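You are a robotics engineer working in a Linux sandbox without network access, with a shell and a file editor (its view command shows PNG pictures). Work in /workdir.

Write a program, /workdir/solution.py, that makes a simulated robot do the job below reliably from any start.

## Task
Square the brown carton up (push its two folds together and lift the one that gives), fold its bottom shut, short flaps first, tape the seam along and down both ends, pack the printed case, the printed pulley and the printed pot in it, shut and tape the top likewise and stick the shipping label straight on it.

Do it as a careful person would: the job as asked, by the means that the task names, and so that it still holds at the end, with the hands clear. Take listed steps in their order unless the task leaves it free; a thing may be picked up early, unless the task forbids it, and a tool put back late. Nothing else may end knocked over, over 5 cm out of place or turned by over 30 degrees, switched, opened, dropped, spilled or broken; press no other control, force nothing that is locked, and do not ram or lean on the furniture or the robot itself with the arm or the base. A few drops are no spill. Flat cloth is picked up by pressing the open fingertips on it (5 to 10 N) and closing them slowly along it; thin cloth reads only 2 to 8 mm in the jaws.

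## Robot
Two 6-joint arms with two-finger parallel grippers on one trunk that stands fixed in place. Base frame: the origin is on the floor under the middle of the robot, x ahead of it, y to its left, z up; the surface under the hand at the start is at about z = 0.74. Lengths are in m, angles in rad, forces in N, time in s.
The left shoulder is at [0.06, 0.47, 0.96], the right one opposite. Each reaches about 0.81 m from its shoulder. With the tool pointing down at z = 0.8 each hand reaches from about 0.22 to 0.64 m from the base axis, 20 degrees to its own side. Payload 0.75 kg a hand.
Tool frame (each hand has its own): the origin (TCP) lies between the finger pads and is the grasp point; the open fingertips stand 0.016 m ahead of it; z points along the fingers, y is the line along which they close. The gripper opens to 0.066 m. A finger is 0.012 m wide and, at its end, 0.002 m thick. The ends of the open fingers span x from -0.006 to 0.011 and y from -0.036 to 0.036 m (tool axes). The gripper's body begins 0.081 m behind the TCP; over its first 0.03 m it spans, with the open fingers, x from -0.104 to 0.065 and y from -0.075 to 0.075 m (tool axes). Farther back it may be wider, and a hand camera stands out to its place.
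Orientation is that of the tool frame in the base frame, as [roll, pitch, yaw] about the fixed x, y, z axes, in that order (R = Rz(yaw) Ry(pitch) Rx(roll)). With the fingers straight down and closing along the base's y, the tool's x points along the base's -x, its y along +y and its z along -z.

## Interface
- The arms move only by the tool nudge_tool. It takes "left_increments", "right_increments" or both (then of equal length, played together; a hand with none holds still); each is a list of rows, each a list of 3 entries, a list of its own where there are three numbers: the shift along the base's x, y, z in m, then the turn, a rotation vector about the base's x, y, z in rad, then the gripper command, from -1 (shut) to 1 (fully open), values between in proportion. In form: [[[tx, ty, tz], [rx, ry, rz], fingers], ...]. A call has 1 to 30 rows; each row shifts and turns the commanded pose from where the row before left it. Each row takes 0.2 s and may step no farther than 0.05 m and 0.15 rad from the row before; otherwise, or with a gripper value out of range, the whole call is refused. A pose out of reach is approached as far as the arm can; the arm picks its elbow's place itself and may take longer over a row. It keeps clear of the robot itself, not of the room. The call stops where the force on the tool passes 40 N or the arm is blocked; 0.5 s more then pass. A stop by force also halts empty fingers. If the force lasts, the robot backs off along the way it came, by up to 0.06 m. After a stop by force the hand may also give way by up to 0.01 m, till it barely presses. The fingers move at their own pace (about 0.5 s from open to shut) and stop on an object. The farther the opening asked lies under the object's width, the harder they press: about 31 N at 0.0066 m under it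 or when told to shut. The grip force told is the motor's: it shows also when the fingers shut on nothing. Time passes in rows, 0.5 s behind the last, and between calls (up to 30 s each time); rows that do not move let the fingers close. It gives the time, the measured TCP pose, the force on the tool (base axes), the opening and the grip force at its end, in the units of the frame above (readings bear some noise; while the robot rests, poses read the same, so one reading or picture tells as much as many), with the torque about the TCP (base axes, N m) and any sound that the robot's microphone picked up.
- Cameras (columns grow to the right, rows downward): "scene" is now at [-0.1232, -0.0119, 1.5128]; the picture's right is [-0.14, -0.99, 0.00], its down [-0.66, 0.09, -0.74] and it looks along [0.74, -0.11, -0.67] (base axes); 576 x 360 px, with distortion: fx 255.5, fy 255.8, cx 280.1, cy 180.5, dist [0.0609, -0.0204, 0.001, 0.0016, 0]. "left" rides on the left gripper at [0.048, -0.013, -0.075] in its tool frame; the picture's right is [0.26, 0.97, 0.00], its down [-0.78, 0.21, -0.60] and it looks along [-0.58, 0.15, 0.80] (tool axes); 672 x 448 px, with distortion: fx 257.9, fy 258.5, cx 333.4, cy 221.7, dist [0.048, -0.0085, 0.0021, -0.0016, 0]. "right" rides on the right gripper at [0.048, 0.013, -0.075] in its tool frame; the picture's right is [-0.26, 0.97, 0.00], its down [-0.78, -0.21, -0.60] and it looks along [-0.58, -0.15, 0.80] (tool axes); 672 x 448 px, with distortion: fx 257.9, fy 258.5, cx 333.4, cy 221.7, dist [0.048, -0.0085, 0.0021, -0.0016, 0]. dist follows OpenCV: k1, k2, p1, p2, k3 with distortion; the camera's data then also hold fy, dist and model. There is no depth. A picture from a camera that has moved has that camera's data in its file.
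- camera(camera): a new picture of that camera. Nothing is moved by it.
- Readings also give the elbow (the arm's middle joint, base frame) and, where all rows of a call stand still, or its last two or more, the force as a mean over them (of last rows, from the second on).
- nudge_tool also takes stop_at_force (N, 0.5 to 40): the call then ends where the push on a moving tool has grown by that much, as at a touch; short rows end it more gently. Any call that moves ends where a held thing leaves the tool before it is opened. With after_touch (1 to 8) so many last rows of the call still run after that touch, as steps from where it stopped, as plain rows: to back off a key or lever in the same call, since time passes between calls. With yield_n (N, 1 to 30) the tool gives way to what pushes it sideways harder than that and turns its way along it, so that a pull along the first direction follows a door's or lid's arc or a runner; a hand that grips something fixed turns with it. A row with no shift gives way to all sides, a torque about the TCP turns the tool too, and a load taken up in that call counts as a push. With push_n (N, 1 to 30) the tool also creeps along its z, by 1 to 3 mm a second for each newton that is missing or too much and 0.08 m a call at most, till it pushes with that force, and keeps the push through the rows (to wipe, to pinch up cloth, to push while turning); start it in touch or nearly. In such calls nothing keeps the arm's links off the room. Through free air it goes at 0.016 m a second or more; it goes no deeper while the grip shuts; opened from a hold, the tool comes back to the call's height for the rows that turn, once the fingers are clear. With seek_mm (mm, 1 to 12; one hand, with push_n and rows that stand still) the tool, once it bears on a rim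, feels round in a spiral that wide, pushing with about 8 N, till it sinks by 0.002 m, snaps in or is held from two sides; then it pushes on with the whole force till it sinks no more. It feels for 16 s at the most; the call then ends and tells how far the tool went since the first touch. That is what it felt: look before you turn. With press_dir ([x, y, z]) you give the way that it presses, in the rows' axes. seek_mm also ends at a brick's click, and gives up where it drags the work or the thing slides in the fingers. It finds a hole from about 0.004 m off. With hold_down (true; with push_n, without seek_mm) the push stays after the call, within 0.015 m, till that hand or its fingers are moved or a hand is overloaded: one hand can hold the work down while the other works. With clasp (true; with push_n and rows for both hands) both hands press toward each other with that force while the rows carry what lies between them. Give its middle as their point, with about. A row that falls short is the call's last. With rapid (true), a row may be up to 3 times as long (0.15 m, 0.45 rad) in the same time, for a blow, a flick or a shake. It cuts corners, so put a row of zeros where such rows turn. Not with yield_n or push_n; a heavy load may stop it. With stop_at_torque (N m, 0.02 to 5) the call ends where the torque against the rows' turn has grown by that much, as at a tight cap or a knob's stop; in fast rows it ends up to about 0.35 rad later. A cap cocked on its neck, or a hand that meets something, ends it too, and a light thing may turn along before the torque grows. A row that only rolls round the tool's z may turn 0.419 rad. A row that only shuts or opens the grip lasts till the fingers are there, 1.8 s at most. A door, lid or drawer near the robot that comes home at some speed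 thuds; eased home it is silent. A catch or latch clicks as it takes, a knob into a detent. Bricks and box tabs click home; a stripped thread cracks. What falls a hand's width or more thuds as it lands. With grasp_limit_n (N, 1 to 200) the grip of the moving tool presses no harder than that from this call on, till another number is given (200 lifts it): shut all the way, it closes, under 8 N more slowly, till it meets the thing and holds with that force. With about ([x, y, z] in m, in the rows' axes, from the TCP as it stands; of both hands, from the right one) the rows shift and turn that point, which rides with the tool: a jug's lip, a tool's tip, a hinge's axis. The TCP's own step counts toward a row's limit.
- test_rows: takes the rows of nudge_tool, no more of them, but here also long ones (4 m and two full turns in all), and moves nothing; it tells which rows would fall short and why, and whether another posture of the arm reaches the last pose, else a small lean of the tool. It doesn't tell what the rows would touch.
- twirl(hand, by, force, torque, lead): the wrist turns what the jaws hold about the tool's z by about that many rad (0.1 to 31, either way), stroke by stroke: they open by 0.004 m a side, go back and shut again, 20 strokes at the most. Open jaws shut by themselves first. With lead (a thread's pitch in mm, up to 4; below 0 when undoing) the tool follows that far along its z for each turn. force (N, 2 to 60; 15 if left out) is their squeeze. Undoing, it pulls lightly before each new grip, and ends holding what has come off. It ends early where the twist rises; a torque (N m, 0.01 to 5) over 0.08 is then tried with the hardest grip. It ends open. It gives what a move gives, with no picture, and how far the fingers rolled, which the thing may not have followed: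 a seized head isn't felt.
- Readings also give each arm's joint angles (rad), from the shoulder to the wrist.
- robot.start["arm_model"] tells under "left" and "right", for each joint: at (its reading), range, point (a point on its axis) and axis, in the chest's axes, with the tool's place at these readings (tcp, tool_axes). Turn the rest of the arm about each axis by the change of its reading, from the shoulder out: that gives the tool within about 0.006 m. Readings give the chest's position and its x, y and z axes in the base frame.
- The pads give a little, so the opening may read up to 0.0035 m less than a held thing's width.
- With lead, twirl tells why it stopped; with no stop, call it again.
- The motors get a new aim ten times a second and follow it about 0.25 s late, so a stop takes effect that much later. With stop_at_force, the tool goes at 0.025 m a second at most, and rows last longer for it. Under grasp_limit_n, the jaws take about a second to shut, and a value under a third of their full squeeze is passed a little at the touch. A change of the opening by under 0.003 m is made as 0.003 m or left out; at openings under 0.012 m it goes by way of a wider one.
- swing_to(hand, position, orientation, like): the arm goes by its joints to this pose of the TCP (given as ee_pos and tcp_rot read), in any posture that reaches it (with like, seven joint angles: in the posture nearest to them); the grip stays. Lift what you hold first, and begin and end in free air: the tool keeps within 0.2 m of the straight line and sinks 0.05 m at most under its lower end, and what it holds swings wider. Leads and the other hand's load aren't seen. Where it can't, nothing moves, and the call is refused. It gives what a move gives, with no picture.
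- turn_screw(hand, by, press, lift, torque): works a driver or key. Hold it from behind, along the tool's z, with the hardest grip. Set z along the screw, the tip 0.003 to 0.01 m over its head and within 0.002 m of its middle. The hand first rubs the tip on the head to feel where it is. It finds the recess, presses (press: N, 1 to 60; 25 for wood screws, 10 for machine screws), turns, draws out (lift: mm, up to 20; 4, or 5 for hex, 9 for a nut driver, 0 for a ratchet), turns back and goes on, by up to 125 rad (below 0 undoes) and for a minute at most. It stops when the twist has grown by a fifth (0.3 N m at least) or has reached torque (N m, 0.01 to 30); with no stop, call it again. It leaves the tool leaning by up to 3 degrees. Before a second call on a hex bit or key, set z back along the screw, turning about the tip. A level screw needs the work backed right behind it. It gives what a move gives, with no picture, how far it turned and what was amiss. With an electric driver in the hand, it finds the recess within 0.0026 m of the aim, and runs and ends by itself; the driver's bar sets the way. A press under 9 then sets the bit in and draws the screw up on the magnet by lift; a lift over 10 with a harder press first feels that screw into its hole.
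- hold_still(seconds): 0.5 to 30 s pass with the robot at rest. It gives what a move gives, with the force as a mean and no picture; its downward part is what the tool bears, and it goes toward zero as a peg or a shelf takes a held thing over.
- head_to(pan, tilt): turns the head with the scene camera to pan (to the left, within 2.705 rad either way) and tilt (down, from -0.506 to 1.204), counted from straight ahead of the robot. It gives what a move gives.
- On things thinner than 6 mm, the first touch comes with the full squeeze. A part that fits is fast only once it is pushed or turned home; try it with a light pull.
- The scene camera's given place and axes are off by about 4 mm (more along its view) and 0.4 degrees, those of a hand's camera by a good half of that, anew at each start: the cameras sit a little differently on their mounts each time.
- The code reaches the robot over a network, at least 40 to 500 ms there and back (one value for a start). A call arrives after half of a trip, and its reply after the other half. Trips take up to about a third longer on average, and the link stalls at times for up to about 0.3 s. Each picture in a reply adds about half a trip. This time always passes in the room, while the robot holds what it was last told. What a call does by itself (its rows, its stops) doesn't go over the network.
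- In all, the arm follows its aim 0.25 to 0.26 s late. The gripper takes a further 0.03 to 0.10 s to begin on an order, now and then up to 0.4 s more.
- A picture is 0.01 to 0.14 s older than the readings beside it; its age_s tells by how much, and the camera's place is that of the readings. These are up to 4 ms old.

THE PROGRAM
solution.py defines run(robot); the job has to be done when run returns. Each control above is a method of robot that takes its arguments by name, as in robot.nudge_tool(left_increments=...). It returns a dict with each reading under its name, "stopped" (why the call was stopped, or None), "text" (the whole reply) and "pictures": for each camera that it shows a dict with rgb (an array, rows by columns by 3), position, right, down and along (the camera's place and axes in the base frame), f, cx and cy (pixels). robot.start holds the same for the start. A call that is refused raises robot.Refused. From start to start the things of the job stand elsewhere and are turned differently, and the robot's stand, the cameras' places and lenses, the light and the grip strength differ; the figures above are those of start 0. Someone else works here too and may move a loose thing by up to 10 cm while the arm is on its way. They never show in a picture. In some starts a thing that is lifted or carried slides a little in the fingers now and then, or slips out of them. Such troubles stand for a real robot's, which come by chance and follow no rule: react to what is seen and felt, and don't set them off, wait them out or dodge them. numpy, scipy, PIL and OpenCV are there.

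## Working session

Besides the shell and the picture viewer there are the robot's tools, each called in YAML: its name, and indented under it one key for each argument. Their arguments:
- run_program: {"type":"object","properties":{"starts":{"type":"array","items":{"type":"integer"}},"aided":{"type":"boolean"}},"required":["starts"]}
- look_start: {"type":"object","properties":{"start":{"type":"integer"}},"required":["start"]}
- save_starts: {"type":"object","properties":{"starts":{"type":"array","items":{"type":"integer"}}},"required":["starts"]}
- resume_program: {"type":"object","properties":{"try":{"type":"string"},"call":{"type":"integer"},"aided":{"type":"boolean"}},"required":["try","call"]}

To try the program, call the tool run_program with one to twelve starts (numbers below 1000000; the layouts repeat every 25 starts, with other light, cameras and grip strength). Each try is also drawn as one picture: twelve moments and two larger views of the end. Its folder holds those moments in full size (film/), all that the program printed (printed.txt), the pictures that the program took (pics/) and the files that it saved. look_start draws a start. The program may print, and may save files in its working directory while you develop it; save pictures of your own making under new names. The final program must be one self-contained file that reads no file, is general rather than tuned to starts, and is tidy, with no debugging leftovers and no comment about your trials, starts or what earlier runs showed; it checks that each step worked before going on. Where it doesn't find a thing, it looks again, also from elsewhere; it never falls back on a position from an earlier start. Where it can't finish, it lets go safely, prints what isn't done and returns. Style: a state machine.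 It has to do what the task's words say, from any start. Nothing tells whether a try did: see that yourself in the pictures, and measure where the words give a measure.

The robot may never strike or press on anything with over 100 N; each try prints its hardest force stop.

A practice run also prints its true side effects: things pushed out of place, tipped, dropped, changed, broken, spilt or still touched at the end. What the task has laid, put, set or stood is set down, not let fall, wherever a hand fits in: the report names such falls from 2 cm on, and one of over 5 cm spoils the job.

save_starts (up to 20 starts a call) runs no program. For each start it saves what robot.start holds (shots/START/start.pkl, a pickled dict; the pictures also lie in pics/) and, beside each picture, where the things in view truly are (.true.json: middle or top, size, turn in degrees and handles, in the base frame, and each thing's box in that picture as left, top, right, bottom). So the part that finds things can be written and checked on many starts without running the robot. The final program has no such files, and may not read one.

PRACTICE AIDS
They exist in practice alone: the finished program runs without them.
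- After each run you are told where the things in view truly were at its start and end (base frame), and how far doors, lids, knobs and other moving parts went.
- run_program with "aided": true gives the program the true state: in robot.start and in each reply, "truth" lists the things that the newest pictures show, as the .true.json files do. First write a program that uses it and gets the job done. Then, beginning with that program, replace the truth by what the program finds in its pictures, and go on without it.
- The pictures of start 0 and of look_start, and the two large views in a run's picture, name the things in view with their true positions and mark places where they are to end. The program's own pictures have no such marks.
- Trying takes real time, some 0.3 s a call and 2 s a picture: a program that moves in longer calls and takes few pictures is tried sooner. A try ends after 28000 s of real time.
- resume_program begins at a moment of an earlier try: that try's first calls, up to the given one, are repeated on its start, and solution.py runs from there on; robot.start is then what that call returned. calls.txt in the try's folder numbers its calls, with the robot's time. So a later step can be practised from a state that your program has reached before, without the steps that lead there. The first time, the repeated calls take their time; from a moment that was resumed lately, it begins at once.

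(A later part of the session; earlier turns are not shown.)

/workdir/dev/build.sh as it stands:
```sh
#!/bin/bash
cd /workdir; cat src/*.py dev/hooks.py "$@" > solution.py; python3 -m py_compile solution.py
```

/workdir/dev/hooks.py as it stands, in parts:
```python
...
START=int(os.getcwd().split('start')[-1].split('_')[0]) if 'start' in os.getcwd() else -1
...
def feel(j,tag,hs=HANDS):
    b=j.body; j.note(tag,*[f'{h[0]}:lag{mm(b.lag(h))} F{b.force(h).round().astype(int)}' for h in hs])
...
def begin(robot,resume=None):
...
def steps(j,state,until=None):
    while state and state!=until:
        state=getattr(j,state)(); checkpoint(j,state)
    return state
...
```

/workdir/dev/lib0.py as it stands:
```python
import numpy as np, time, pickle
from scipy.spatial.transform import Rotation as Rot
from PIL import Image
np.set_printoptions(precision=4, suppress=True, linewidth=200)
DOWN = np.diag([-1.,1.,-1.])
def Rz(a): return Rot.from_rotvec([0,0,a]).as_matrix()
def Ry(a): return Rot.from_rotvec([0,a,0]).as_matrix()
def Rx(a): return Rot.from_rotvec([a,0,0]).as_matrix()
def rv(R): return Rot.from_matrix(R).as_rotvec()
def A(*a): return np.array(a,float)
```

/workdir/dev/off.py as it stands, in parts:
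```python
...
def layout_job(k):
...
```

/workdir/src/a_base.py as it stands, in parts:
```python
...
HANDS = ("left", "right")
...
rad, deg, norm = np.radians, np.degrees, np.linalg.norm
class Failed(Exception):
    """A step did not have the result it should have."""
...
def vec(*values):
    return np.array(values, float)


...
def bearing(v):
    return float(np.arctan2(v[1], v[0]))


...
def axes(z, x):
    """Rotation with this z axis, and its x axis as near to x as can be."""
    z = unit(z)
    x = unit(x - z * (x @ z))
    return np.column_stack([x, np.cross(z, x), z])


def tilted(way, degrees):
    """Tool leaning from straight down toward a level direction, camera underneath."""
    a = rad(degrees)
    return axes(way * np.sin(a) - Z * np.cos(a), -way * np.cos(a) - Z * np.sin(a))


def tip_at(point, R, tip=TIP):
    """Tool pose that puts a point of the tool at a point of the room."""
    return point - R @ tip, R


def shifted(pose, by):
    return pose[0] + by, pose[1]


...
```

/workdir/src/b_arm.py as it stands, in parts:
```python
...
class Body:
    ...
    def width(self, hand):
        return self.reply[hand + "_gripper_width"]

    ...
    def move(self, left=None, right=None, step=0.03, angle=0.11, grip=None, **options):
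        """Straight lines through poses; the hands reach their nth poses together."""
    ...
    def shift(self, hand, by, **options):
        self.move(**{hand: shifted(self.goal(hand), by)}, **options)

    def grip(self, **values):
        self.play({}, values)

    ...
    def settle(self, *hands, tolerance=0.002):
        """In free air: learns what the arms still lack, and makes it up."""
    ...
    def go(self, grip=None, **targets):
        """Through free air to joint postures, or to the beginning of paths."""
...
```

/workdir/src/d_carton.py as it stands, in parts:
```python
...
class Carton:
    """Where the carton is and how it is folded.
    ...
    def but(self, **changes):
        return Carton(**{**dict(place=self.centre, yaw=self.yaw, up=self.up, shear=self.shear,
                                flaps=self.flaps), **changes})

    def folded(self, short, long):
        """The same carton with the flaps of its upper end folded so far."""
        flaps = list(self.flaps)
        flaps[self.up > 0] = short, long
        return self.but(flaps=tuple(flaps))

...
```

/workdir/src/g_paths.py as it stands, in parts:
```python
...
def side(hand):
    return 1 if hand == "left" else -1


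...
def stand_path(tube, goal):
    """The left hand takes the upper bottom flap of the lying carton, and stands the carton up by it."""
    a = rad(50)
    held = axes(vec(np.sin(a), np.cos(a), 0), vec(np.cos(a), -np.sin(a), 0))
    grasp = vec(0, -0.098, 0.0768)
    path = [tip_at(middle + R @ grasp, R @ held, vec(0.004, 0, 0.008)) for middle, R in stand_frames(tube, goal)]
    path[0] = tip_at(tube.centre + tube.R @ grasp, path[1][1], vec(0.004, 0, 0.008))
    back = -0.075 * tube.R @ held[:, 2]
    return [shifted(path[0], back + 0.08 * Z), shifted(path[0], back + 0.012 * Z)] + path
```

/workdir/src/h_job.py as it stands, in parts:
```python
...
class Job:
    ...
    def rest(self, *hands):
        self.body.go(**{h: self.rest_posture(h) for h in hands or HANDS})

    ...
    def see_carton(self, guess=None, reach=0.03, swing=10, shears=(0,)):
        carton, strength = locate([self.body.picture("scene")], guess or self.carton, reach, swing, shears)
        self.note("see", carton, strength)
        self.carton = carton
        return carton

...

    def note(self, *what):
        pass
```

View /workdir/start0/pics/000_scene.png

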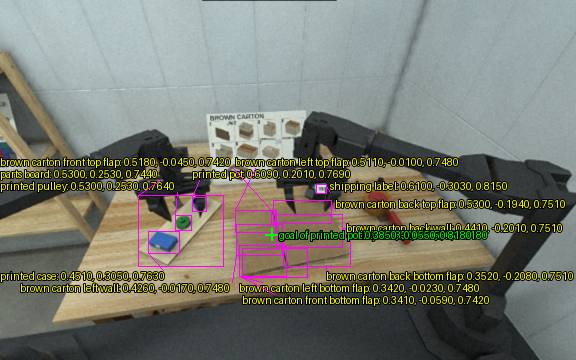

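```bash
cd /workdir; cat > /tmp/t1.py <<'E'
exec(open('/workdir/dev/off.py').read())
for k in range(25):
    j=layout_job(k); B=j.room.boxes
    f=lambda n:'(%.2f %.2f %4.0f)'%(*B[n][0][:2],deg(bearing(B[n][1][:,0])))
    print(k,'front %.2f leaf %.2f'%(j.room.front,B['leaflet'][0][0]-0.1),'C(%.2f %.2f %4.0f)'%(*j.carton.centre[:2],deg(j.carton.yaw)),'lab',f('label'),'roll',f('gun roll'),'board',f('board'))
E
OMP_NUM_THREADS=1 python3 /tmp/t1.py; grep -n "def T(" -A4 dev/xlib.py; grep -n "def gunframe" -A6 dev/xlib.py; grep -n "def tool_in_gun" -A5 dev/xlib.py
```

```text
0 front 0.24 leaf 0.74 C(0.44 -0.13  -85) lab (0.61 -0.30  -13) roll (0.52 -0.48    3) board (0.53 0.25  147)
1 front 0.30 leaf 0.77 C(0.45 -0.09  -88) lab (0.65 -0.29   -7) roll (0.53 -0.46    1) board (0.58 0.31  111)
2 front 0.30 leaf 0.82 C(0.47 -0.05 -107) lab (0.66 -0.22   24) roll (0.50 -0.41    0) board (0.62 0.30  155)
3 front 0.24 leaf 0.72 C(0.45 -0.07 -108) lab (0.62 -0.28    7) roll (0.46 -0.46   12) board (0.44 0.32  -50)
4 front 0.25 leaf 0.77 C(0.41 -0.14 -106) lab (0.61 -0.29   -4) roll (0.50 -0.47    1) board (0.56 0.16  180)
5 front 0.22 leaf 0.72 C(0.35 0.00 -113) lab (0.56 -0.13   -7) roll (0.45 -0.33    0) board (0.49 0.39   41)
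6 front 0.25 leaf 0.80 C(0.45 -0.01    6) lab (0.62 -0.23    9) roll (0.49 -0.44   18) board (0.45 0.35  159)
7 front 0.24 leaf 0.75 C(0.46 -0.16  -97) lab (0.61 -0.30   -4) roll (0.53 -0.48   23) board (0.60 0.29   82)
8 front 0.25 leaf 0.76 C(0.45 -0.10  -89) lab (0.63 -0.31  -22) roll (0.50 -0.50   12) board (0.51 0.24 -146)
9 front 0.25 leaf 0.77 C(0.40 -0.18  -89) lab (0.66 -0.28  -14) roll (0.53 -0.45    1) board (0.44 0.34 -109)
10 front 0.29 leaf 0.81 C(0.48 -0.12  -98) lab (0.66 -0.23  -25) roll (0.51 -0.41    8) board (0.48 0.33  -79)
11 front 0.22 leaf 0.72 C(0.38 -0.12  -83) lab (0.56 -0.31  -17) roll (0.47 -0.50    7) board (0.49 0.27 -167)
12 front 0.25 leaf 0.80 C(0.44 -0.16 -115) lab (0.60 -0.32   -2) roll (0.46 -0.50    1) board (0.50 0.29 -148)
13 front 0.24 leaf 0.85 C(0.44 -0.12  -91) lab (0.61 -0.25  -12) roll (0.47 -0.45   -2) board (0.44 0.24  165)
14 front 0.29 leaf 0.81 C(0.48 -0.06 -101) lab (0.65 -0.27    0) roll (0.53 -0.42    0) board (0.49 0.32   54)
15 front 0.33 leaf 0.85 C(0.50 -0.10  -89) lab (0.70 -0.21    0) roll (0.58 -0.37    0) board (0.61 0.26  -29)
16 front 0.23 leaf 0.70 C(0.35 -0.15 -107) lab (0.56 -0.33    0) roll (0.48 -0.50   17) board (0.37 0.26  -41)
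17 front 0.29 leaf 0.77 C(0.49 -0.05  -90) lab (0.66 -0.21  -13) roll (0.59 -0.36    9) board (0.50 0.36  123)
18 front 0.24 leaf 0.76 C(0.46 -0.04  -98) lab (0.62 -0.19  -14) roll (0.51 -0.37   -8) board (0.53 0.40 -147)
19 front 0.24 leaf 0.77 C(0.41 0.03  -94) lab (0.67 -0.18  -18) roll (0.48 -0.26    3) board (0.57 0.37  149)
20 front 0.24 leaf 0.68 C(0.41 -0.08 -108) lab (0.61 -0.27   22) roll (0.48 -0.44    0) board (0.44 0.32 -132)
21 front 0.25 leaf 0.77 C(0.43 -0.10  -93) lab (0.61 -0.23  -11) roll (0.48 -0.45  -11) board (0.47 0.29  -16)
22 front 0.26 leaf 0.78 C(0.44 -0.10 -113) lab (0.62 -0.26    1) roll (0.52 -0.43   -6) board (0.45 0.33  124)
23 front 0.24 leaf 0.73 C(0.44 -0.07  -84) lab (0.61 -0.24   14) roll (0.47 -0.41    3) board (0.62 0.30 -106)
24 front 0.29 leaf 0.82 C(0.48 -0.17 -107) lab (0.66 -0.33    5) roll (0.52 -0.52   21) board (0.52 0.26   57)
116:def T(d,t): return frame(d*np.sin(t)-Z*np.cos(t), x=-d*np.cos(t)-Z*np.sin(t))
117-def iks(K,p,R,n=12):
118-    out=[]; a=np.arctan2(p[1]-K.pt[0][1],p[0]-K.pt[0][0])
119-    for q4,q5,q6 in [(0,1,0),(0,1,2.5),(0,1,-2.5),(0,-1,0),(0,-1,2.5),(0,-1,-2.5),(1.6,1,-1.6),(-1.6,1,1.6),(1.6,-1,-1.6),(-1.6,-1,1.6),(1.6,1,1.6),(-1.6,1,-1.6),(1.6,-1,1.6),(-1.6,-1,-1.6),(2.8,1,0),(-2.8,1,0),(2.8,-1,0),(-2.8,-1,0)]:
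120-        q,e=K.ik(p,R,A(a,0.2,1.6,q4,q5,q6),60)
134:def gunframe(t,nin,nu):
135-    """gun axes for travel t, inward normal nin, pitch nu"""
136-    gx=nin*np.cos(nu)+t*np.sin(nu); gy=nin*np.sin(nu)-t*np.cos(nu)
137-    return np.column_stack([gx,gy,np.cross(gx,gy)])
138-def tool_in_gun(tilt):
139-    s_,c_=np.sin(tilt),np.cos(tilt)
140-    return np.column_stack([A(-c_,0,-s_),A(0,1,0),A(s_,0,-c_)])
138:def tool_in_gun(tilt):
139-    s_,c_=np.sin(tilt),np.cos(tilt)
140-    return np.column_stack([A(-c_,0,-s_),A(0,1,0),A(s_,0,-c_)])
141-ROLLER=A(0.141,-0.050,0)
142-def lookpose(h,eye,target,up=Z):
143-    """tool pose with the target in the free upper middle of the picture (camera side down)"""
```

```bash
cd /workdir; for r in 036 037 038 039 040 041 042 043 044 045 046 047 048 049 050 051 052; do d=$(ls -d runs/${r}_* 2>/dev/null | head -1); [ -z "$d" ] && continue; echo "=== $d $(wc -l < $d/calls.txt)"; done; sed -n '/^def run/,$p' runs/040_start1/solution.py; sed -n '/^def run/,$p' runs/045_start1/solution.py; cat runs/045_start1/printed.txt | cut -c1-220 | head -40
```

```text
=== runs/036_start26 54
=== runs/037_start26 54
=== runs/038_start26 54
=== runs/039_start26 45
=== runs/040_start26 68
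=== runs/041_start26 97
=== runs/042_start26 94
=== runs/043_start26 96
=== runs/044_start26 96
=== runs/045_start26 103
=== runs/046_start26 103
=== runs/047_start26 122
=== runs/048_start26 131
=== runs/049_start26 147
=== runs/050_start26 127
=== runs/051_start26 107
=== runs/052_start26 123sed: can't read runs/040_start1/solution.py: No such file or directory
sed: can't read runs/045_start1/solution.py: No such file or directory
cat: runs/045_start1/printed.txt: No such file or directory
```

```bash
cd /workdir; for r in 033 035 039 040 045 047 049; do d=$(ls -d runs/${r}_* | head -1); echo "=== $d"; sed -n '/^def run/,$p' $d/solution.py | cut -c1-260; done; cat runs/045_start26/printed.txt | cut -c1-200 | head -40
```

```text
=== runs/033_start26
def run(robot):
    b=Bot(robot,('020_start26',18))
    b.rel('left',-0.004*Z,quiet=True); b.rel('right',0.03*Z,quiet=True); b.snap('scene'); show(b)
    S={'left':-1,'right':1}; dw=-0.01; tilt=rad(72); D={}
    for h in ('right','left'):
        c,R,th=cframe(b); u,v,w=R.T; u=unit(u*A(1,1,0)); v=np.cross(Z,u); R=np.column_stack([u,v,Z]); s=S[h]
        Rt=T(v,tilt); P=crease(c,R,s,-1,Rt,dw)
        if h=='left': b.rel(h,0.02*Z,quiet=True); b.rel(h,-0.08*u+0.1*Z,quiet=True); show(b,'unhooked')
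        enter(b,**{h:sh(P[:1],0.1*Z+0.02*s*u)+P},g={h:1})
        D[h]=d=bias(b,h,P[0]); print(wr(b,h),d.round(3))
        b.move(**{h:sh(P[1:3],d)},v=0.012,quiet=True); show(b)
        b.move(**{h:sh(P[3:],d)},v=0.012,quiet=True); show(b)
        b.move(g={h:-1}); show(b); b.snap('scene',h)
    c,R,th=cframe(b); u=unit(R[:,0]*A(1,1,0)); v=np.cross(Z,u); R=np.column_stack([u,v,Z])
    rel={h:(R.T@(b.cmd[h][0]-c),R.T@b.cmd[h][1]) for h in H}
    def P(c,R): return {h:(c+R@rel[h][0],R@rel[h][1]) for h in H}
    c1=A(0.41,-0.02,0.91); u1=-Y; R1=np.column_stack([u1,X,Z])
    b.move(**P(c+0.05*Z,R),v=0.015,quiet=True); show(b,'up')
    for ks in ((1,2,3),(4,5,6),(7,8,9)):
        W=[P(c1,rot(u1,-rad(10*k))@R1) for k in ks]
        b.move(**{h:[x[h] for x in W] for h in H},v=0.015,w=0.08,quiet=True); show(b,ks)
    b.snap('scene')
    R1=rot(u1,-rad(90))@R1; c1[2]=0.862
    b.move(**P(c1,R1),v=0.01); show(b,'down')
    b.move(g={'left':1,'right':1},quiet=True); show(b,'open')
    b.move(**{h:(b.cmd[h][0]+0.07*Z+0.02*S[h]*u1,None) for h in H},v=0.015,quiet=True); show(b)
    b.move(**{h:(b.cmd[h][0]+0.05*Z+0.12*S[h]*u1-0.05*X,None) for h in H},quiet=True); b.snap('scene'); show(b)
=== runs/035_start26
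def run(robot):
    b=Bot(robot,('034_start26',38))
    c,R,th=b.v['cf']; R=flat(R); u,v,w=R.T
    b.rel('right',0.05*Z+0.12*u,quiet=True)
    def P(c,R,gap): return {h:flip(clasp_pose(c,R,S[h],rad(45),rad(30),(0,0),gap)) for h in H}
    W=[P(c+0.06*Z,R,0.06),P(c,R,0.02)]+[P(c+0.08*Z,rot(u,-rad(k))@R,0) for k in (0,45,90)]
    enter(b,g={'left':1,'right':1},**{h:[x[h] for x in W] for h in H}); print(wr(b,'left'),wr(b,'right'))
    G=P(c,R,0.015); b.move(**G,quiet=True)
    D={h:G[h][0]-b.pose(h)[0] for h in H}; b.move(**{h:(G[h][0]+D[h],None) for h in H}); show(b)
    G=P(c,R,0.003); b.move(**{h:(G[h][0]+D[h],None) for h in H},v=0.006); show(b)
    carry(b,c,0*Z,0*Z,8,4); show(b,'clasp'); print([b.pose(h)[0].round(3) for h in H])
    carry(b,c,0.07*Z,0*Z,5,4); show(b,'up'); c=c+0.07*Z
    for k in range(3):
        carry(b,c,A(-0.012,0,0),-rad(30)*u,6,4); c=c+A(-0.012,0,0); show(b,k); print([b.pose(h)[0].round(3) for h in H])
    b.snap('scene')
    cc=cframe(b)[0]
    carry(b,c,(0.864-cc[2])*Z,0*Z,4,4); show(b,'down')
    b.move(**{h:(b.cmd[h][0]+0.03*S[h]*u,None) for h in H},v=0.01,quiet=True); show(b,'open')
    b.move(**{h:(b.cmd[h][0]+0.08*Z+0.05*S[h]*u,None) for h in H},quiet=True); b.snap('scene'); show(b)
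=== runs/039_start26
def run(robot):
    b=Bot(robot,('034_start26',38))
    c,R,th=b.v['cf']; R=flat(R); u,v,w=R.T; expect(b,c,R)
    b.move(right=(A(0.30,-0.33,1.05),None),quiet=True)
    def P(c,R,back=0): return kpinch(c,R,-1,rad(48),0.0,0.028,back=back,cam=-1)
    c1=A(0.395,-0.075,0.866); K=[P(*tipup(c,R,c1,rad(-40),*k)) for k in TIPUP]
    W=[P(c+0.10*Z,R,0.075),P(c,R,0.075)]+K
    enter(b,g={'left':0.6},left=W); print(wr(b,'left')); show(b)
    d=bias(b,'left',W[1]); show(b)
    b.move(left=sh(K[:1],d),v=0.015); show(b)
    b.move(g={'left':-1}); show(b,'shut')
    if not DRY and b.r['left_gripper_width']<0.001: return
    expect(b,c1+Z,R)
    for k in K[1:]:
        b.move(left=sh([k],d),v=0.015,w=0.08,quiet=True); show(b)
    b.move(g={'left':0},quiet=True); show(b,'open'); expect(b,c1,standing(rad(-40)))
    b.rel('left',0.06*Z,quiet=True); b.move(left=(A(0.33,0.15,1.12),None),quiet=True); b.snap('scene'); show(b)
    c,R,th=cframe(b); R=flat(R); u=R[:,0]; top=c*A(1,1,0)+0.9125*Z
    Q={'left':crease2(top,u,-1,rad(12),rad(-12),1),'right':crease2(top,u,1,rad(12),rad(-15),1)}
    enter(b,g={'left':1,'right':1},**{h:sh(Q[h][:1],0.04*Z+0.02*S[h]*u)+Q[h] for h in H}); print(wr(b,'left'),wr(b,'right'))
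    b.move(**{h:Q[h][0] for h in H},quiet=True); D={h:Q[h][0][0]-b.pose(h)[0] for h in H}
    expect(b,c,R,skip=('LBF','RBF'))
    for i in (slice(0,2),slice(2,4),slice(4,6)):
        b.move(**{h:sh(Q[h][i],D[h]) for h in H},v=0.012,quiet=True); show(b)
    b.move(g={'left':-1,'right':-1}); show(b,'pinch'); b.snap('scene')
    b.move(g={'left':1,'right':1},quiet=True); show(b,'open')
    b.move(**{h:(b.cmd[h][0]+0.09*Z,None) for h in H},v=0.015,quiet=True); show(b)
    b.move(**{h:(b.cmd[h][0]+0.05*Z+A(-0.05,-0.12*S[h],0),None) for h in H},quiet=True); b.snap('scene'); show(b)
=== runs/040_start26
def run(robot):
    b=Bot(robot,('034_start26',38))
    c,R,th=b.v['cf']; R=flat(R); u,v,w=R.T; expect(b,c,R)
    b.move(right=(A(0.30,-0.33,1.05),None),left=(A(0.32,0.25,1.08),None),quiet=True)
    def P(c,R,back=0): return kpinch(c,R,-1,rad(50),0.0,0.028,back=back,cam=-1)
    c1=A(0.395,-0.075,0.866); K=[P(*tipup(c,R,c1,rad(-40),*k)) for k in TIPUP]
    W=[P(c+0.17*Z,R,0.10),P(c+0.06*Z,R,0.10),P(c+0.005*Z,R,0.09)]+K
    enter(b,g={'left':0.6},left=W); print(wr(b,'left')); show(b)
    d=bias(b,'left',W[1]); show(b)
    b.move(left=sh(W[2:3],d),v=0.01); show(b)
    b.move(left=sh(K[:1],d),v=0.015); show(b)
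    b.move(g={'left':-1}); show(b,'shut')
    if not DRY and b.r['left_gripper_width']<0.001: return
    expect(b,c1+Z,R)
    for k in K[1:]:
        b.move(left=sh([k],d),v=0.015,w=0.08,quiet=True); show(b)
    b.move(g={'left':0},quiet=True); show(b,'open'); expect(b,c1,standing(rad(-40)))
    b.rel('left',0.06*Z,quiet=True); b.move(left=(A(0.33,0.15,1.12),None),quiet=True); b.snap('scene'); show(b)
    c,R,th=cframe(b); R=flat(R); u=R[:,0]; top=c*A(1,1,0)+0.9125*Z
    Q={'left':crease2(top,u,-1,rad(12),rad(-12),1),'right':crease2(top,u,1,rad(12),rad(-15),1)}
    enter(b,g={'left':1,'right':1},**{h:sh(Q[h][:1],0.04*Z+0.02*S[h]*u)+Q[h] for h in H}); print(wr(b,'left'),wr(b,'right'))
    b.move(**{h:Q[h][0] for h in H},quiet=True); D={h:Q[h][0][0]-b.pose(h)[0] for h in H}
    expect(b,c,R,skip=('LBF','RBF'))
    for i in (slice(0,2),slice(2,4),slice(4,6)):
        b.move(**{h:sh(Q[h][i],D[h]) for h in H},v=0.012,quiet=True); show(b)
    b.move(g={'left':-1,'right':-1}); show(b,'pinch'); b.snap('scene')
    b.move(g={'left':1,'right':1},quiet=True); show(b,'open')
    b.move(**{h:(b.cmd[h][0]+0.09*Z,None) for h in H},v=0.015,quiet=True); show(b)
    b.move(**{h:(b.cmd[h][0]+0.05*Z+A(-0.05,-0.12*S[h],0),None) for h in H},quiet=True); b.snap('scene'); show(b)
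=== runs/045_start26
def run(robot):
    b=Bot(robot,('040_start26',68))
    c,R,th=b.v['cf']; R=flat(R); u=R[:,0]; n=np.cross(Z,u); expect(b,c,R,(90,90,0,0))
    top=c*A(1,1,0)+0.9165*Z
    RL=T(u,rad(35)); RR=T(n,rad(38))
    L=lambda d,z,uu=-0.04: hand(top+uu*u+(0.0785-d)*n+z*Z,RL)
    Q=lambda d,z,uu=-0.02: hand(top+uu*u-(0.0785-d)*n+z*Z,RR)
    b.move(left=(b.cmd['left'][0]+0.05*Z,None),right=(b.cmd['right'][0]-0.08*n,None),quiet=True)
    enter(b,g={'left':-1,'right':1},left=[L(-0.045,0.12),L(-0.045,0.05)],right=[Q(-0.04,0.1),Q(-0.04,0.02),Q(0.05,0.05)]); print(wr(b,'left'),wr(b,'right'))
    D=bias(b,'right',Q(-0.04,0.03)); b.move(right=sh([Q(-0.005,0.03)],D),v=0.012)
    DL=bias(b,'left',L(-0.045,0.06))
    expect(b,c,R,(90,90,0,90))
    for P in (((0.03,0.058),),((0.058,0.046),),((0.066,0.03),(0.055,-0.014))):
        b.move(left=sh([L(*x) for x in P],DL),v=0.012,quiet=True); b.snap('scene'); show(b)
    c,R,th=cframe(b); R=flat(R); u=R[:,0]; n=np.cross(Z,u); top=c*A(1,1,0)+0.9165*Z; RR=T(n,rad(38)); RL=T(u,rad(35))
    b.move(right=sh([Q(-0.035,0.03),Q(-0.035,0.064,0.04)],D),quiet=True); expect(b,c,R,(90,90,90,90))
    for P in (((0.02,0.062),),((0.046,0.048),),((0.055,0.03),(0.048,-0.014))):
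        b.move(right=sh([Q(*x,0.04) for x in P],D),v=0.012,quiet=True); b.snap('scene'); show(b)
    c,R,th=cframe(b); R=flat(R); u=R[:,0]; n=np.cross(Z,u); top=c*A(1,1,0)+0.9165*Z; RL=T(u,rad(35))
    b.move(left=sh([L(0.04,0.08)],DL),quiet=True); b.move(left=sh([L(0.074,0.08,-0.08)],DL),g={'left':1},quiet=True)
    b.move(left=sh([L(0.076,-0.012,-0.08)],DL),v=0.012); b.snap('scene'); show(b)
    b.rel('right',0.08*Z-0.08*n,quiet=True)
    G=b.T['red tape gun']; a=rad(G['yaw']); d=A(np.cos(a),np.sin(a),0); p=A(*G['handles'][0])+0.035*d; p[2]=0.766; Rg=T(d,0)
    enter(b,g={'right':1},right=[(p+0.15*Z,Rg),(p,Rg)]); b.snap('scene'); show(b,'held')
    dr=bias(b,'right',(p+0.045*Z,Rg)); b.move(right=(p+dr,Rg),v=0.012); b.move(g={'right':-1})
    b.rel('right',0.03*Z,v=0.01,quiet=True); b.rel('right',0.27*Z,v=0.02,quiet=True); b.snap('right'); gshow(b)
=== runs/047_start26
def run(robot):
    b=Bot(robot,('045_start26',103))
    c,R,th=b.v['cf']; R=flat(R); u=R[:,0]; t=-u; n=np.cross(Z,t); top=c*A(1,1,0)+0.92*Z; expect(b,c,R,(90,90,90,90))
    D=0*Z; GP=lambda x,z,l,s=0: gunpose(top+x*t+z*Z+D,t,rad(l),rad(38),0,-0.061)
    P=[GP(*x) for x in ((-0.19,0.02,42),(-0.15,-0.04,38),(-0.126,0.012,38),(0,0.012,38),(0.126,0.012,45),(0.126,-0.06,45))]
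    q=[q for q in iks(b.K['right'],*P[0]) if q[4]>0 and q[5]<0][0]
    b.move(right=b.route('right',*P[0],q),quiet=True); print(wr(b,'right')); b.snap('scene'); r=gshow(b)
    if DRY: r=A(-0.19,0,0.02)
    D+=(-0.19-r[0])*t-r[1]*n+(0.02-r[2])*Z
    b.move(right=GP(-0.16,-0.045,38),v=0.02); b.snap('scene'); r=gshow(b)
    if DRY: r=A(-0.16,0,-0.045)
    D+=(-0.16-r[0])*t-r[1]*n+(-0.045-r[2])*Z; print(D.round(3))
    for x in ((-0.125,-0.045,38),(-0.10,-0.045,38),(-0.10,-0.02,38),(-0.10,0.005,38),(-0.09,0.0,36),(-0.065,-0.01,33)):
        b.move(right=GP(*x),v=0.008,quiet=True); b.snap('scene'); gshow(b,str(x))
    b.snap('left','right'); print(b.seen)
=== runs/049_start26
def run(robot):
    b=Bot(robot,('048_start26',131))
    c,R,th=b.v['cf']; R=flat(R); u=R[:,0]; t=-u; n=np.cross(Z,t); top=c*A(1,1,0)+0.92*Z
    b.go(left=lookpose('left',top+0.22*t-0.22*n+0.05*Z,top+0.09*t+0.02*Z),quiet=True); print(wr(b,'left'))
    D=A(0.015,0.01,0.001)+0.018*n; GP=lambda x,z,l,s=0: gunpose(top+x*t+z*Z+D,t,rad(l),rad(40),0,-0.061)
    for x in ((0.02,0.0,25),(0.08,0.0,30),(0.13,0.0,38),(0.15,-0.005,42),(0.15,-0.03,44),(0.135,-0.06,44),(0.12,-0.08,44)):
        b.move(right=GP(*x),v=0.008,quiet=True); b.snap('left'); gshow(b,str(x))
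    b.snap('scene')
lq[ 0.9  0.4  1.2 -0.1  1.   0.2] rq[ 0.9 -0.3  2.1 -0.   0.7  0. ]
#74 r [ 0.321 -0.144  0.956] e[ 2. -3. 11.] a[-1. -1. -0.] F[-5. -6. -3.] w0.0661 0.1
 #78  th=87 c=[ 0.4   -0.085  0.867] u=[ 0.8 -0.6 -0. ] v=[ 0.01  0.01 -1.  ] B:92/93/4/17 T:0/?/1/1 [-3 15 -1] [-7 -7  0]
 #80  th=89 c=[ 0.398 -0.09   0.867] u=[ 0.78 -0.63 -0.  ] v=[-0.  0. -1.] B:92/93/6/32 T:0/-0/3/1 [ 1 16  1] [-7 -8  0]
 #82  th=88 c=[ 0.4   -0.089  0.867] u=[ 0.77 -0.63  0.  ] v=[ 0. -0. -1.] B:92/93/2/90 T:0/-0/2/2 [ 2 -4 20] [-5 -5  2]
 #85  th=88 c=[ 0.403 -0.087  0.867] u=[ 0.78 -0.63 -0.  ] v=[-0. -0. -1.] B:92/93/20/90 T:0/-0/-0/4 [ 1  1 19] [-10 -11  -1]
 #87  th=88 c=[ 0.403 -0.087  0.867] u=[ 0.78 -0.63 -0.  ] v=[ 0.  0. -1.] B:92/93/47/90 T:0/-0/-1/4 [ 2  1 19] [-10 -12   2]
 #89  th=88 c=[ 0.405 -0.085  0.866] u=[ 0.78 -0.63 -0.  ] v=[-0. -0. -1.] B:92/93/90/90 T:0/-0/-3/6 [ 1  4 19] [ 0 -5 23]
#92 l [ 0.34  -0.032  0.94 ] e[-1. -2. 17.] a[-1. -1. -0.] F[-5.  3. 22.] w0.0661 0.1
 #93  th=87 c=[ 0.406 -0.084  0.866] u=[ 0.78 -0.63 -0.  ] v=[-0. -0. -1.] B:92/93/90/90 T:0/-0/-3/7 [-5  3 22] [ 3 -2 20]
 #96 held th=88 c=[ 0.402 -0.091  0.867] u=[ 0.77 -0.64  0.  ] v=[-0. -0. -1.] B:92/93/88/90 T:0/-0/1/2 [-5  1 20] [-9  1 -2]
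#99 r [ 0.43  -0.493  0.767] e[ 5.  1. 16.] a[-1. -0.  1.] F[1. 0. 4.] w0.0661 0.1
#100 r [ 0.43  -0.493  0.766] e[ 4.  1. 15.] a[-1. -0.  1.] F[1. 1. 4.] w0.0218 32.4
 #103  roller t,n,z=[-431.  232.   -6.] lean=44 side=49 yaw=-32 tilt=38 grip=[-61. -15.  -4.] c=[ 0.402 -0.09   0.867] y=-40 92/93/88/90 [-5  1 17] [  2   0 -10] 
```

```bash
cd /workdir; python3 - <<'E'
import re
p='src/g_paths.py'; s=open(p).read()
s=s.replace("""    grasp = vec(0, -0.098, 0.0768)
""","""    grasp = vec(0.075 * np.cos(rad(tube.shear)), -0.098, 0.075 * np.sin(rad(tube.shear)) + 0.002)
""")
s+='''

def short_flap_paths(carton):
    """The inner fingertip of each open hand bends a short flap in, until the hand straddles flap and wall."""
    hinge, paths = carton.centre + Carton.SHORT_HINGE * Z, {}
    for h in HANDS:
        out = -side(h) * carton.u
        R = axes(-Z - 0.21 * out + 0.24 * carton.n, carton.n)
        inner = vec(0.004, -0.034 * np.sign(R[:, 1] @ out), 0.016)
        paths[h] = [tip_at(hinge + (0.11 - inward) * out + height * Z, R, inner) for inward, height in (
            (-0.05, 0.12), (-0.03, 0.062), (0, 0.06), (0.026, 0.048), (0.04, 0.025), (0.042, 0), (0.035, -0.03))]
    return paths


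def over_lid(carton, hand, *places):
    """Poses with the fingertips at places along the lid, across it and over it."""
    R = tilted(carton.u, 35) if hand == "left" else tilted(carton.n, 38)
    return [tip_at(carton.lid + np.array(place) @ np.array([carton.u, carton.n, Z]), R) for place in places]


def long_flap_paths(carton):
    """The right hand backs the carton up while the left folds the far flap; then the right folds the near
    one, and the left takes over both with open fingers."""
    return [("right", over_lid(carton, "right", (-0.02, -0.12, 0.11), (-0.02, -0.12, 0.026), (-0.02, -0.083, 0.026))),
            ("left", over_lid(carton, "left", (-0.04, 0.125, 0.12), (-0.04, 0.125, 0.056), (-0.04, 0.048, 0.054),
                              (-0.04, 0.02, 0.042), (-0.04, 0.012, 0.026), (-0.04, 0.024, 0))),
            ("right", over_lid(carton, "right", (-0.02, -0.115, 0.026), (0.04, -0.115, 0.06), (0.04, -0.058, 0.058),
                               (0.04, -0.032, 0.044), (0.04, -0.023, 0.026), (0.04, -0.03, 0))),
            ("left", over_lid(carton, "left", (-0.04, 0.038, 0.076), (-0.08, 0.004, 0.076), (-0.08, 0.002, 0)))]
'''
open(p,'w').write(s)
p='src/h_job.py'; s=open(p).read()
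s=s.replace('''    def note(self, *what):''','''    def stand_up(self):
        body = self.body
        path = stand_path(self.carton, self.station)
        body.go(grip=dict(left=0.6), left=path)
        body.move(left=path[1])
        body.settle("left")
        feel(self, "before", ["left"])
        body.move(left=path[2], step=0.015)
        body.grip(left=-1)
        feel(self, body.width("left"), ["left"])
        if body.width("left") < 0.001:
            raise Failed("the flap is not in the fingers")
        for pose in path[3:]:
            body.move(left=pose, step=0.015, angle=0.08)
            feel(self, "lift", ["left"])
        body.grip(left=0)
        body.shift("left", 0.06 * Z)
        self.rest("left")
        self.see_carton(self.station.but(shear=self.carton.shear), 0.04, 12, (-6, 0, 6))
        return "fold_short"

    def fold_short(self):
        """Folds the short flaps in and pinches them against their walls, so that they stay down."""
        body = self.body
        paths = short_flap_paths(self.carton)
        body.go(grip=dict(left=1, right=1), **paths)
        body.move(**{h: paths[h][1] for h in HANDS})
        body.settle(*HANDS)
        for k in (2, 4, 6):
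            body.move(**{h: paths[h][k:k + 2] for h in HANDS}, step=0.012)
            feel(self, k)
        body.grip(left=-1, right=-1)
        feel(self, "%.4f %.4f" % (body.width("left"), body.width("right")))
        body.grip(left=1, right=1)
        body.move(**{h: shifted(paths[h][-1], 0.13 * Z) for h in HANDS}, step=0.015)
        self.rest()
        self.see_carton(self.carton.folded(90, 0).but(shear=90), 0.03, 10, (-4, 0, 4))
        return "fold_long"

    def fold_long(self):
        body = self.body
        (_, stop), (_, far), (_, near), (_, both) = long_flap_paths(self.carton)
        body.go(grip=dict(left=-1, right=1), left=far + both, right=stop + near)
        body.move(left=far[1], right=stop[1])
        body.settle(*HANDS)
        body.move(right=stop[2], step=0.012)
        body.move(left=far[2:4], step=0.012)
        feel(self, "far")
        body.move(left=far[4:], step=0.012, push=dict(left=-9 * Z))
        feel(self, "far")
        body.move(right=near[:2])
        body.move(right=near[2:4], step=0.012)
        feel(self, "near")
        body.move(right=near[4:], step=0.012, push=dict(right=-9 * Z))
        feel(self, "near")
        body.move(left=both[0], push=dict(left=0 * Z))
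        body.move(left=both[1], grip=dict(left=1))
        body.move(left=both[2], step=0.012, push=dict(left=-14 * Z))
        feel(self, "both")
        body.move(right=over_lid(self.carton, "right", (0.04, -0.03, 0.04), (0.04, -0.12, 0.1)),
                  push=dict(right=0 * Z))
        self.rest("right")
        feel(self, "held")
        self.see_carton(self.carton.folded(90, 90))
        return "take_gun"

    def note(self, *what):''')
open(p,'w').write(s)
E
cat > /tmp/x.py <<'E'
def run(robot):
    j,st=begin(robot,{20:('068_start20',59),11:('069_start11',64)}[START]); steps(j,st,'take_gun')
E
dev/build.sh /tmp/x.py; tail -2 runs/069_start11/calls.txt
```

```text
63 131.3 s nudge_tool
64 131.8 s camera
```

resume_program:
  try: "runs/068_start20"
  call: 59
  aided: true

```text
start 20: the program ran to its end; ended at 182 s after 45 calls; force stops 0; side effects: carton back bottom is still touched; carton front bottom is still touched; picture: runs/070_start20/film.png
truly, at the start (base frame, m): brown carton middle [0.434, -0.011, 0.742], turned -108.0 degrees; printed case middle [0.376, 0.247, 0.763], turned -36.0 degrees; brown carton inside top [0.392, 0.003, 0.818], turned -108.0 degrees; printed pulley middle [0.439, 0.317, 0.764], turned -42.0 degrees; printed pot middle [0.502, 0.388, 0.769], turned -42.0 degrees; shipping label middle [0.613, -0.273, 0.815], turned -68.0 degrees; red tape gun middle [0.444, -0.451, 0.769], turned 0.0 degrees; parts board middle [0.439, 0.317, 0.744], turned -42.0 degrees; brown carton left bottom flap middle [0.364, 0.049, 0.748], turned to 0.0 degrees (shut 90.0, open 0.0); brown carton front bottom flap middle [0.35, 0.016, 0.742], turned to 0.0 degrees (shut 90.0, open 0.0); brown carton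 left wall middle [0.445, 0.022, 0.748], turned to 2.0 degrees (shut 90.0, open 0.0); brown carton left top flap middle [0.526, -0.004, 0.748], turned to 0.0 degrees (shut 90.0, open 0.0); brown carton front top flap middle [0.519, -0.038, 0.742], turned to 0.0 degrees (shut 90.0, open 0.0); brown carton back bottom flap middle [0.304, -0.126, 0.751], turned to 0.0 degrees (shut 90.0, open 0.0)
truly, at the end (base frame, m): brown carton middle [0.364, -0.128, 0.866], turned -34.0 degrees; printed case middle [0.376, 0.247, 0.763], turned -36.0 degrees; brown carton inside top [0.407, -0.064, 0.911], turned -34.0 degrees; printed pulley middle [0.439, 0.317, 0.764], turned -42.0 degrees; printed pot middle [0.502, 0.388, 0.769], turned -42.0 degrees; shipping label middle [0.613, -0.273, 0.815], turned -68.0 degrees; brown carton left wall middle [0.314, -0.002, 0.866], turned to 89.9 degrees (shut 90.0, open 0.0); brown carton front bottom flap middle [0.385, -0.096, 0.916], turned to 90.7 degrees (shut 90.0, open 0.0); brown carton back bottom flap middle [0.428, -0.032, 0.916], turned to 90.9 degrees (shut 90.0, open 0.0); brown carton back wall middle [0.45, 0.0, 0.866], turned to 90.1 degrees (shut 90.0, open 0.0); brown carton left top flap middle [0.314, -0.002, 0.781], turned to -0.0 degrees (shut 90.0, open 0.0); brown carton right bottom flap middle [0.468, -0.106, 0.907], turned to 99.0 degrees (shut 90.0, open 0.0); brown carton front top flap middle [0.367, -0.124, 0.777], turned to 7.4 degrees (shut 90.0, open 0.0); brown carton right wall middle [0.5, -0.126, 0.866], turned to 89.9 degrees (shut 90.0, open 0.0); parts board middle [0.439, 0.317, 0.744], turned -42.0 degrees; red tape gun middle [0.444, -0.451, 0.769], turned 0.0 degrees
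truly, parts that move: brown carton left bottom flap turns from 90 (shut) to 0 (open) degrees: 0 at the start, 0 to 172 on the way, 99 at the end; brown carton front bottom flap turns from 90 (shut) to 0 (open) degrees: 0 at the start, -5.7 to 90.9 on the way, 90.7 at the end; brown carton left wall turns from 90 (shut) to 0 (open) degrees: 2 at the start, 2 to 135 on the way, 89.9 at the end; brown carton left top flap turns from 90 (shut) to 0 (open) degrees: 0 at the start, 0 to 0 on the way, -0 at the end; brown carton front top flap turns from 90 (shut) to 0 (open) degrees: 0 at the start, -1.3 to 7.5 on the way, 7.4 at the end; brown carton back bottom flap turns from 90 (shut) to 0 (open) degrees: 0 at the start, -8.5 to 90.9 on the way, 90.9 at the end; brown carton back wall turns from 90 (shut) to 0 (open) degrees: 178 at the start, 45 to 178 on the way, 90.1 at the end; brown carton back top flap turns from 90 (shut) to 0 (open) degrees: 0 at the start, 0 to 10 on the way, 0.1 at the end
#63 before l:lag[-1  0  1] F[-1  2  5]  T:[ 388 -142  818] y-107 s81 u_z-0.00 v_z-0.00
#65 0.0036 l:lag[ 0 -2  5] F[-3  4  5]  T:[ 388 -143  818] y-107 s79 u_z-0.00 v_z0.00 B0/-0/0/-8
#66 lift l:lag[ 1  0 -6] F[-1  1 -8]  T:[ 389 -139  870] y-107 s79 u_z-0.00 v_z-0.30
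#67 lift l:lag[-1  0 -5] F[ 0  5 -2]  T:[ 389 -120  913] y-90 s79 u_z-0.00 v_z-0.58
#68 lift l:lag[0 0 1] F[-8 14 -5]  T:[390 -96 918] y-67 s79 u_z0.02 v_z-0.87
#69 lift l:lag[ 0 -1 -5] F[  8 -13  -2]  T:[390 -69 888] y-40 s79 u_z0.01 v_z-1.00
#70 lift l:lag[ 3 -2 16] F[ 3 -4 10]  T:[393 -71 867] y-40 s79 u_z0.01 v_z-1.00
#75 see C[400 -75]y-40s79 0.574  T:[394 -67 867] y-43 s90 u_z0.00 v_z-1.00
== #75 t=121 fold_short
#81 2 l:lag[-5 -2  5] F[-10  16   0] r:lag[ 6 -5  8] F[18  4  3]  T:[393 -73 866] y-40 s80 u_z0.00 v_z-1.00 B28/22/-3/-2
#82 4 l:lag[ 7 -2 18] F[ 4 -5 16] r:lag[ 0  3 22] F[ 1  0 15]  T:[397 -70 866] y-41 s86 u_z0.00 v_z-1.00 B71/70/-6/-5
#83 6 l:lag[5 0 6] F[ 3 -2  7] r:lag[-4  6 14] F[-2  1 10]  T:[396 -70 866] y-41 s87 u_z0.00 v_z-1.00 B124/115/-2/-2
#84 0.0079 0.0074 l:lag[ 0 -1  2] F[ 3 -4  8] r:lag[ 1 -1  6] F[ 1 -1  7]  T:[394 -73 866] y-41 s90 u_z0.00 v_z-1.00 B172/172/-1/-1
#89 see C[396 -72]y-42s88 0.655  T:[393 -70 866] y-42 s90 u_z0.00 v_z-1.00 B?/93/-1/?
== #89 t=154 fold_long
#94 far l:lag[14  9  4] F[-1 16  0] r:lag[-1 -1 -4] F[-5 -7  0]  T:[394 -75 867] y-41 s87 u_z-0.00 v_z-1.00 B93/93/7/42
#95 far l:lag[-4 -1  0] F[-1 -4 19] r:lag[-1 -1 -4] F[-5 -6  0]  T:[394 -69 867] y-41 s88 u_z0.00 v_z-1.00 B93/93/2/90
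#97 near l:lag[11  9  0] F[ 5  2 14] r:lag[-2 -2 -1] F[ -9 -12   2]  T:[416 -55 866] y-34 s88 u_z0.00 v_z-1.00 B93/93/24/90 T-0/-0/-1/10
#98 near l:lag[ 4  3 -1] F[ 2 -3 13] r:lag[-2  0  4] F[ 2  4 18]  T:[410 -62 866] y-34 s89 u_z0.00 v_z-1.00 B93/94/84/90 T-0/-0/5/4
#101 both l:lag[-5  3 -1] F[-3  1 24] r:lag[-2 -2  1] F[-2 -2 20]  T:[408 -63 866] y-34 s90 u_z0.00 v_z-1.00 B99/99/91/91 T-0/-0/6/1
#103 held l:lag[-6  2 -1] F[-4  2 24] r:lag[ 1  0 -3] F[-5  0 -7]  T:[407 -64 866] y-34 s90 u_z-0.00 v_z-1.00 B99/99/91/91 T-0/-0/7/0
#104 see C[409 -69]y-32s88 0.394  T:[407 -64 866] y-34 s90 u_z0.00 v_z-1.00 B?/?/91/91 T-0/?/7/0
== #104 t=181 take_gun
```

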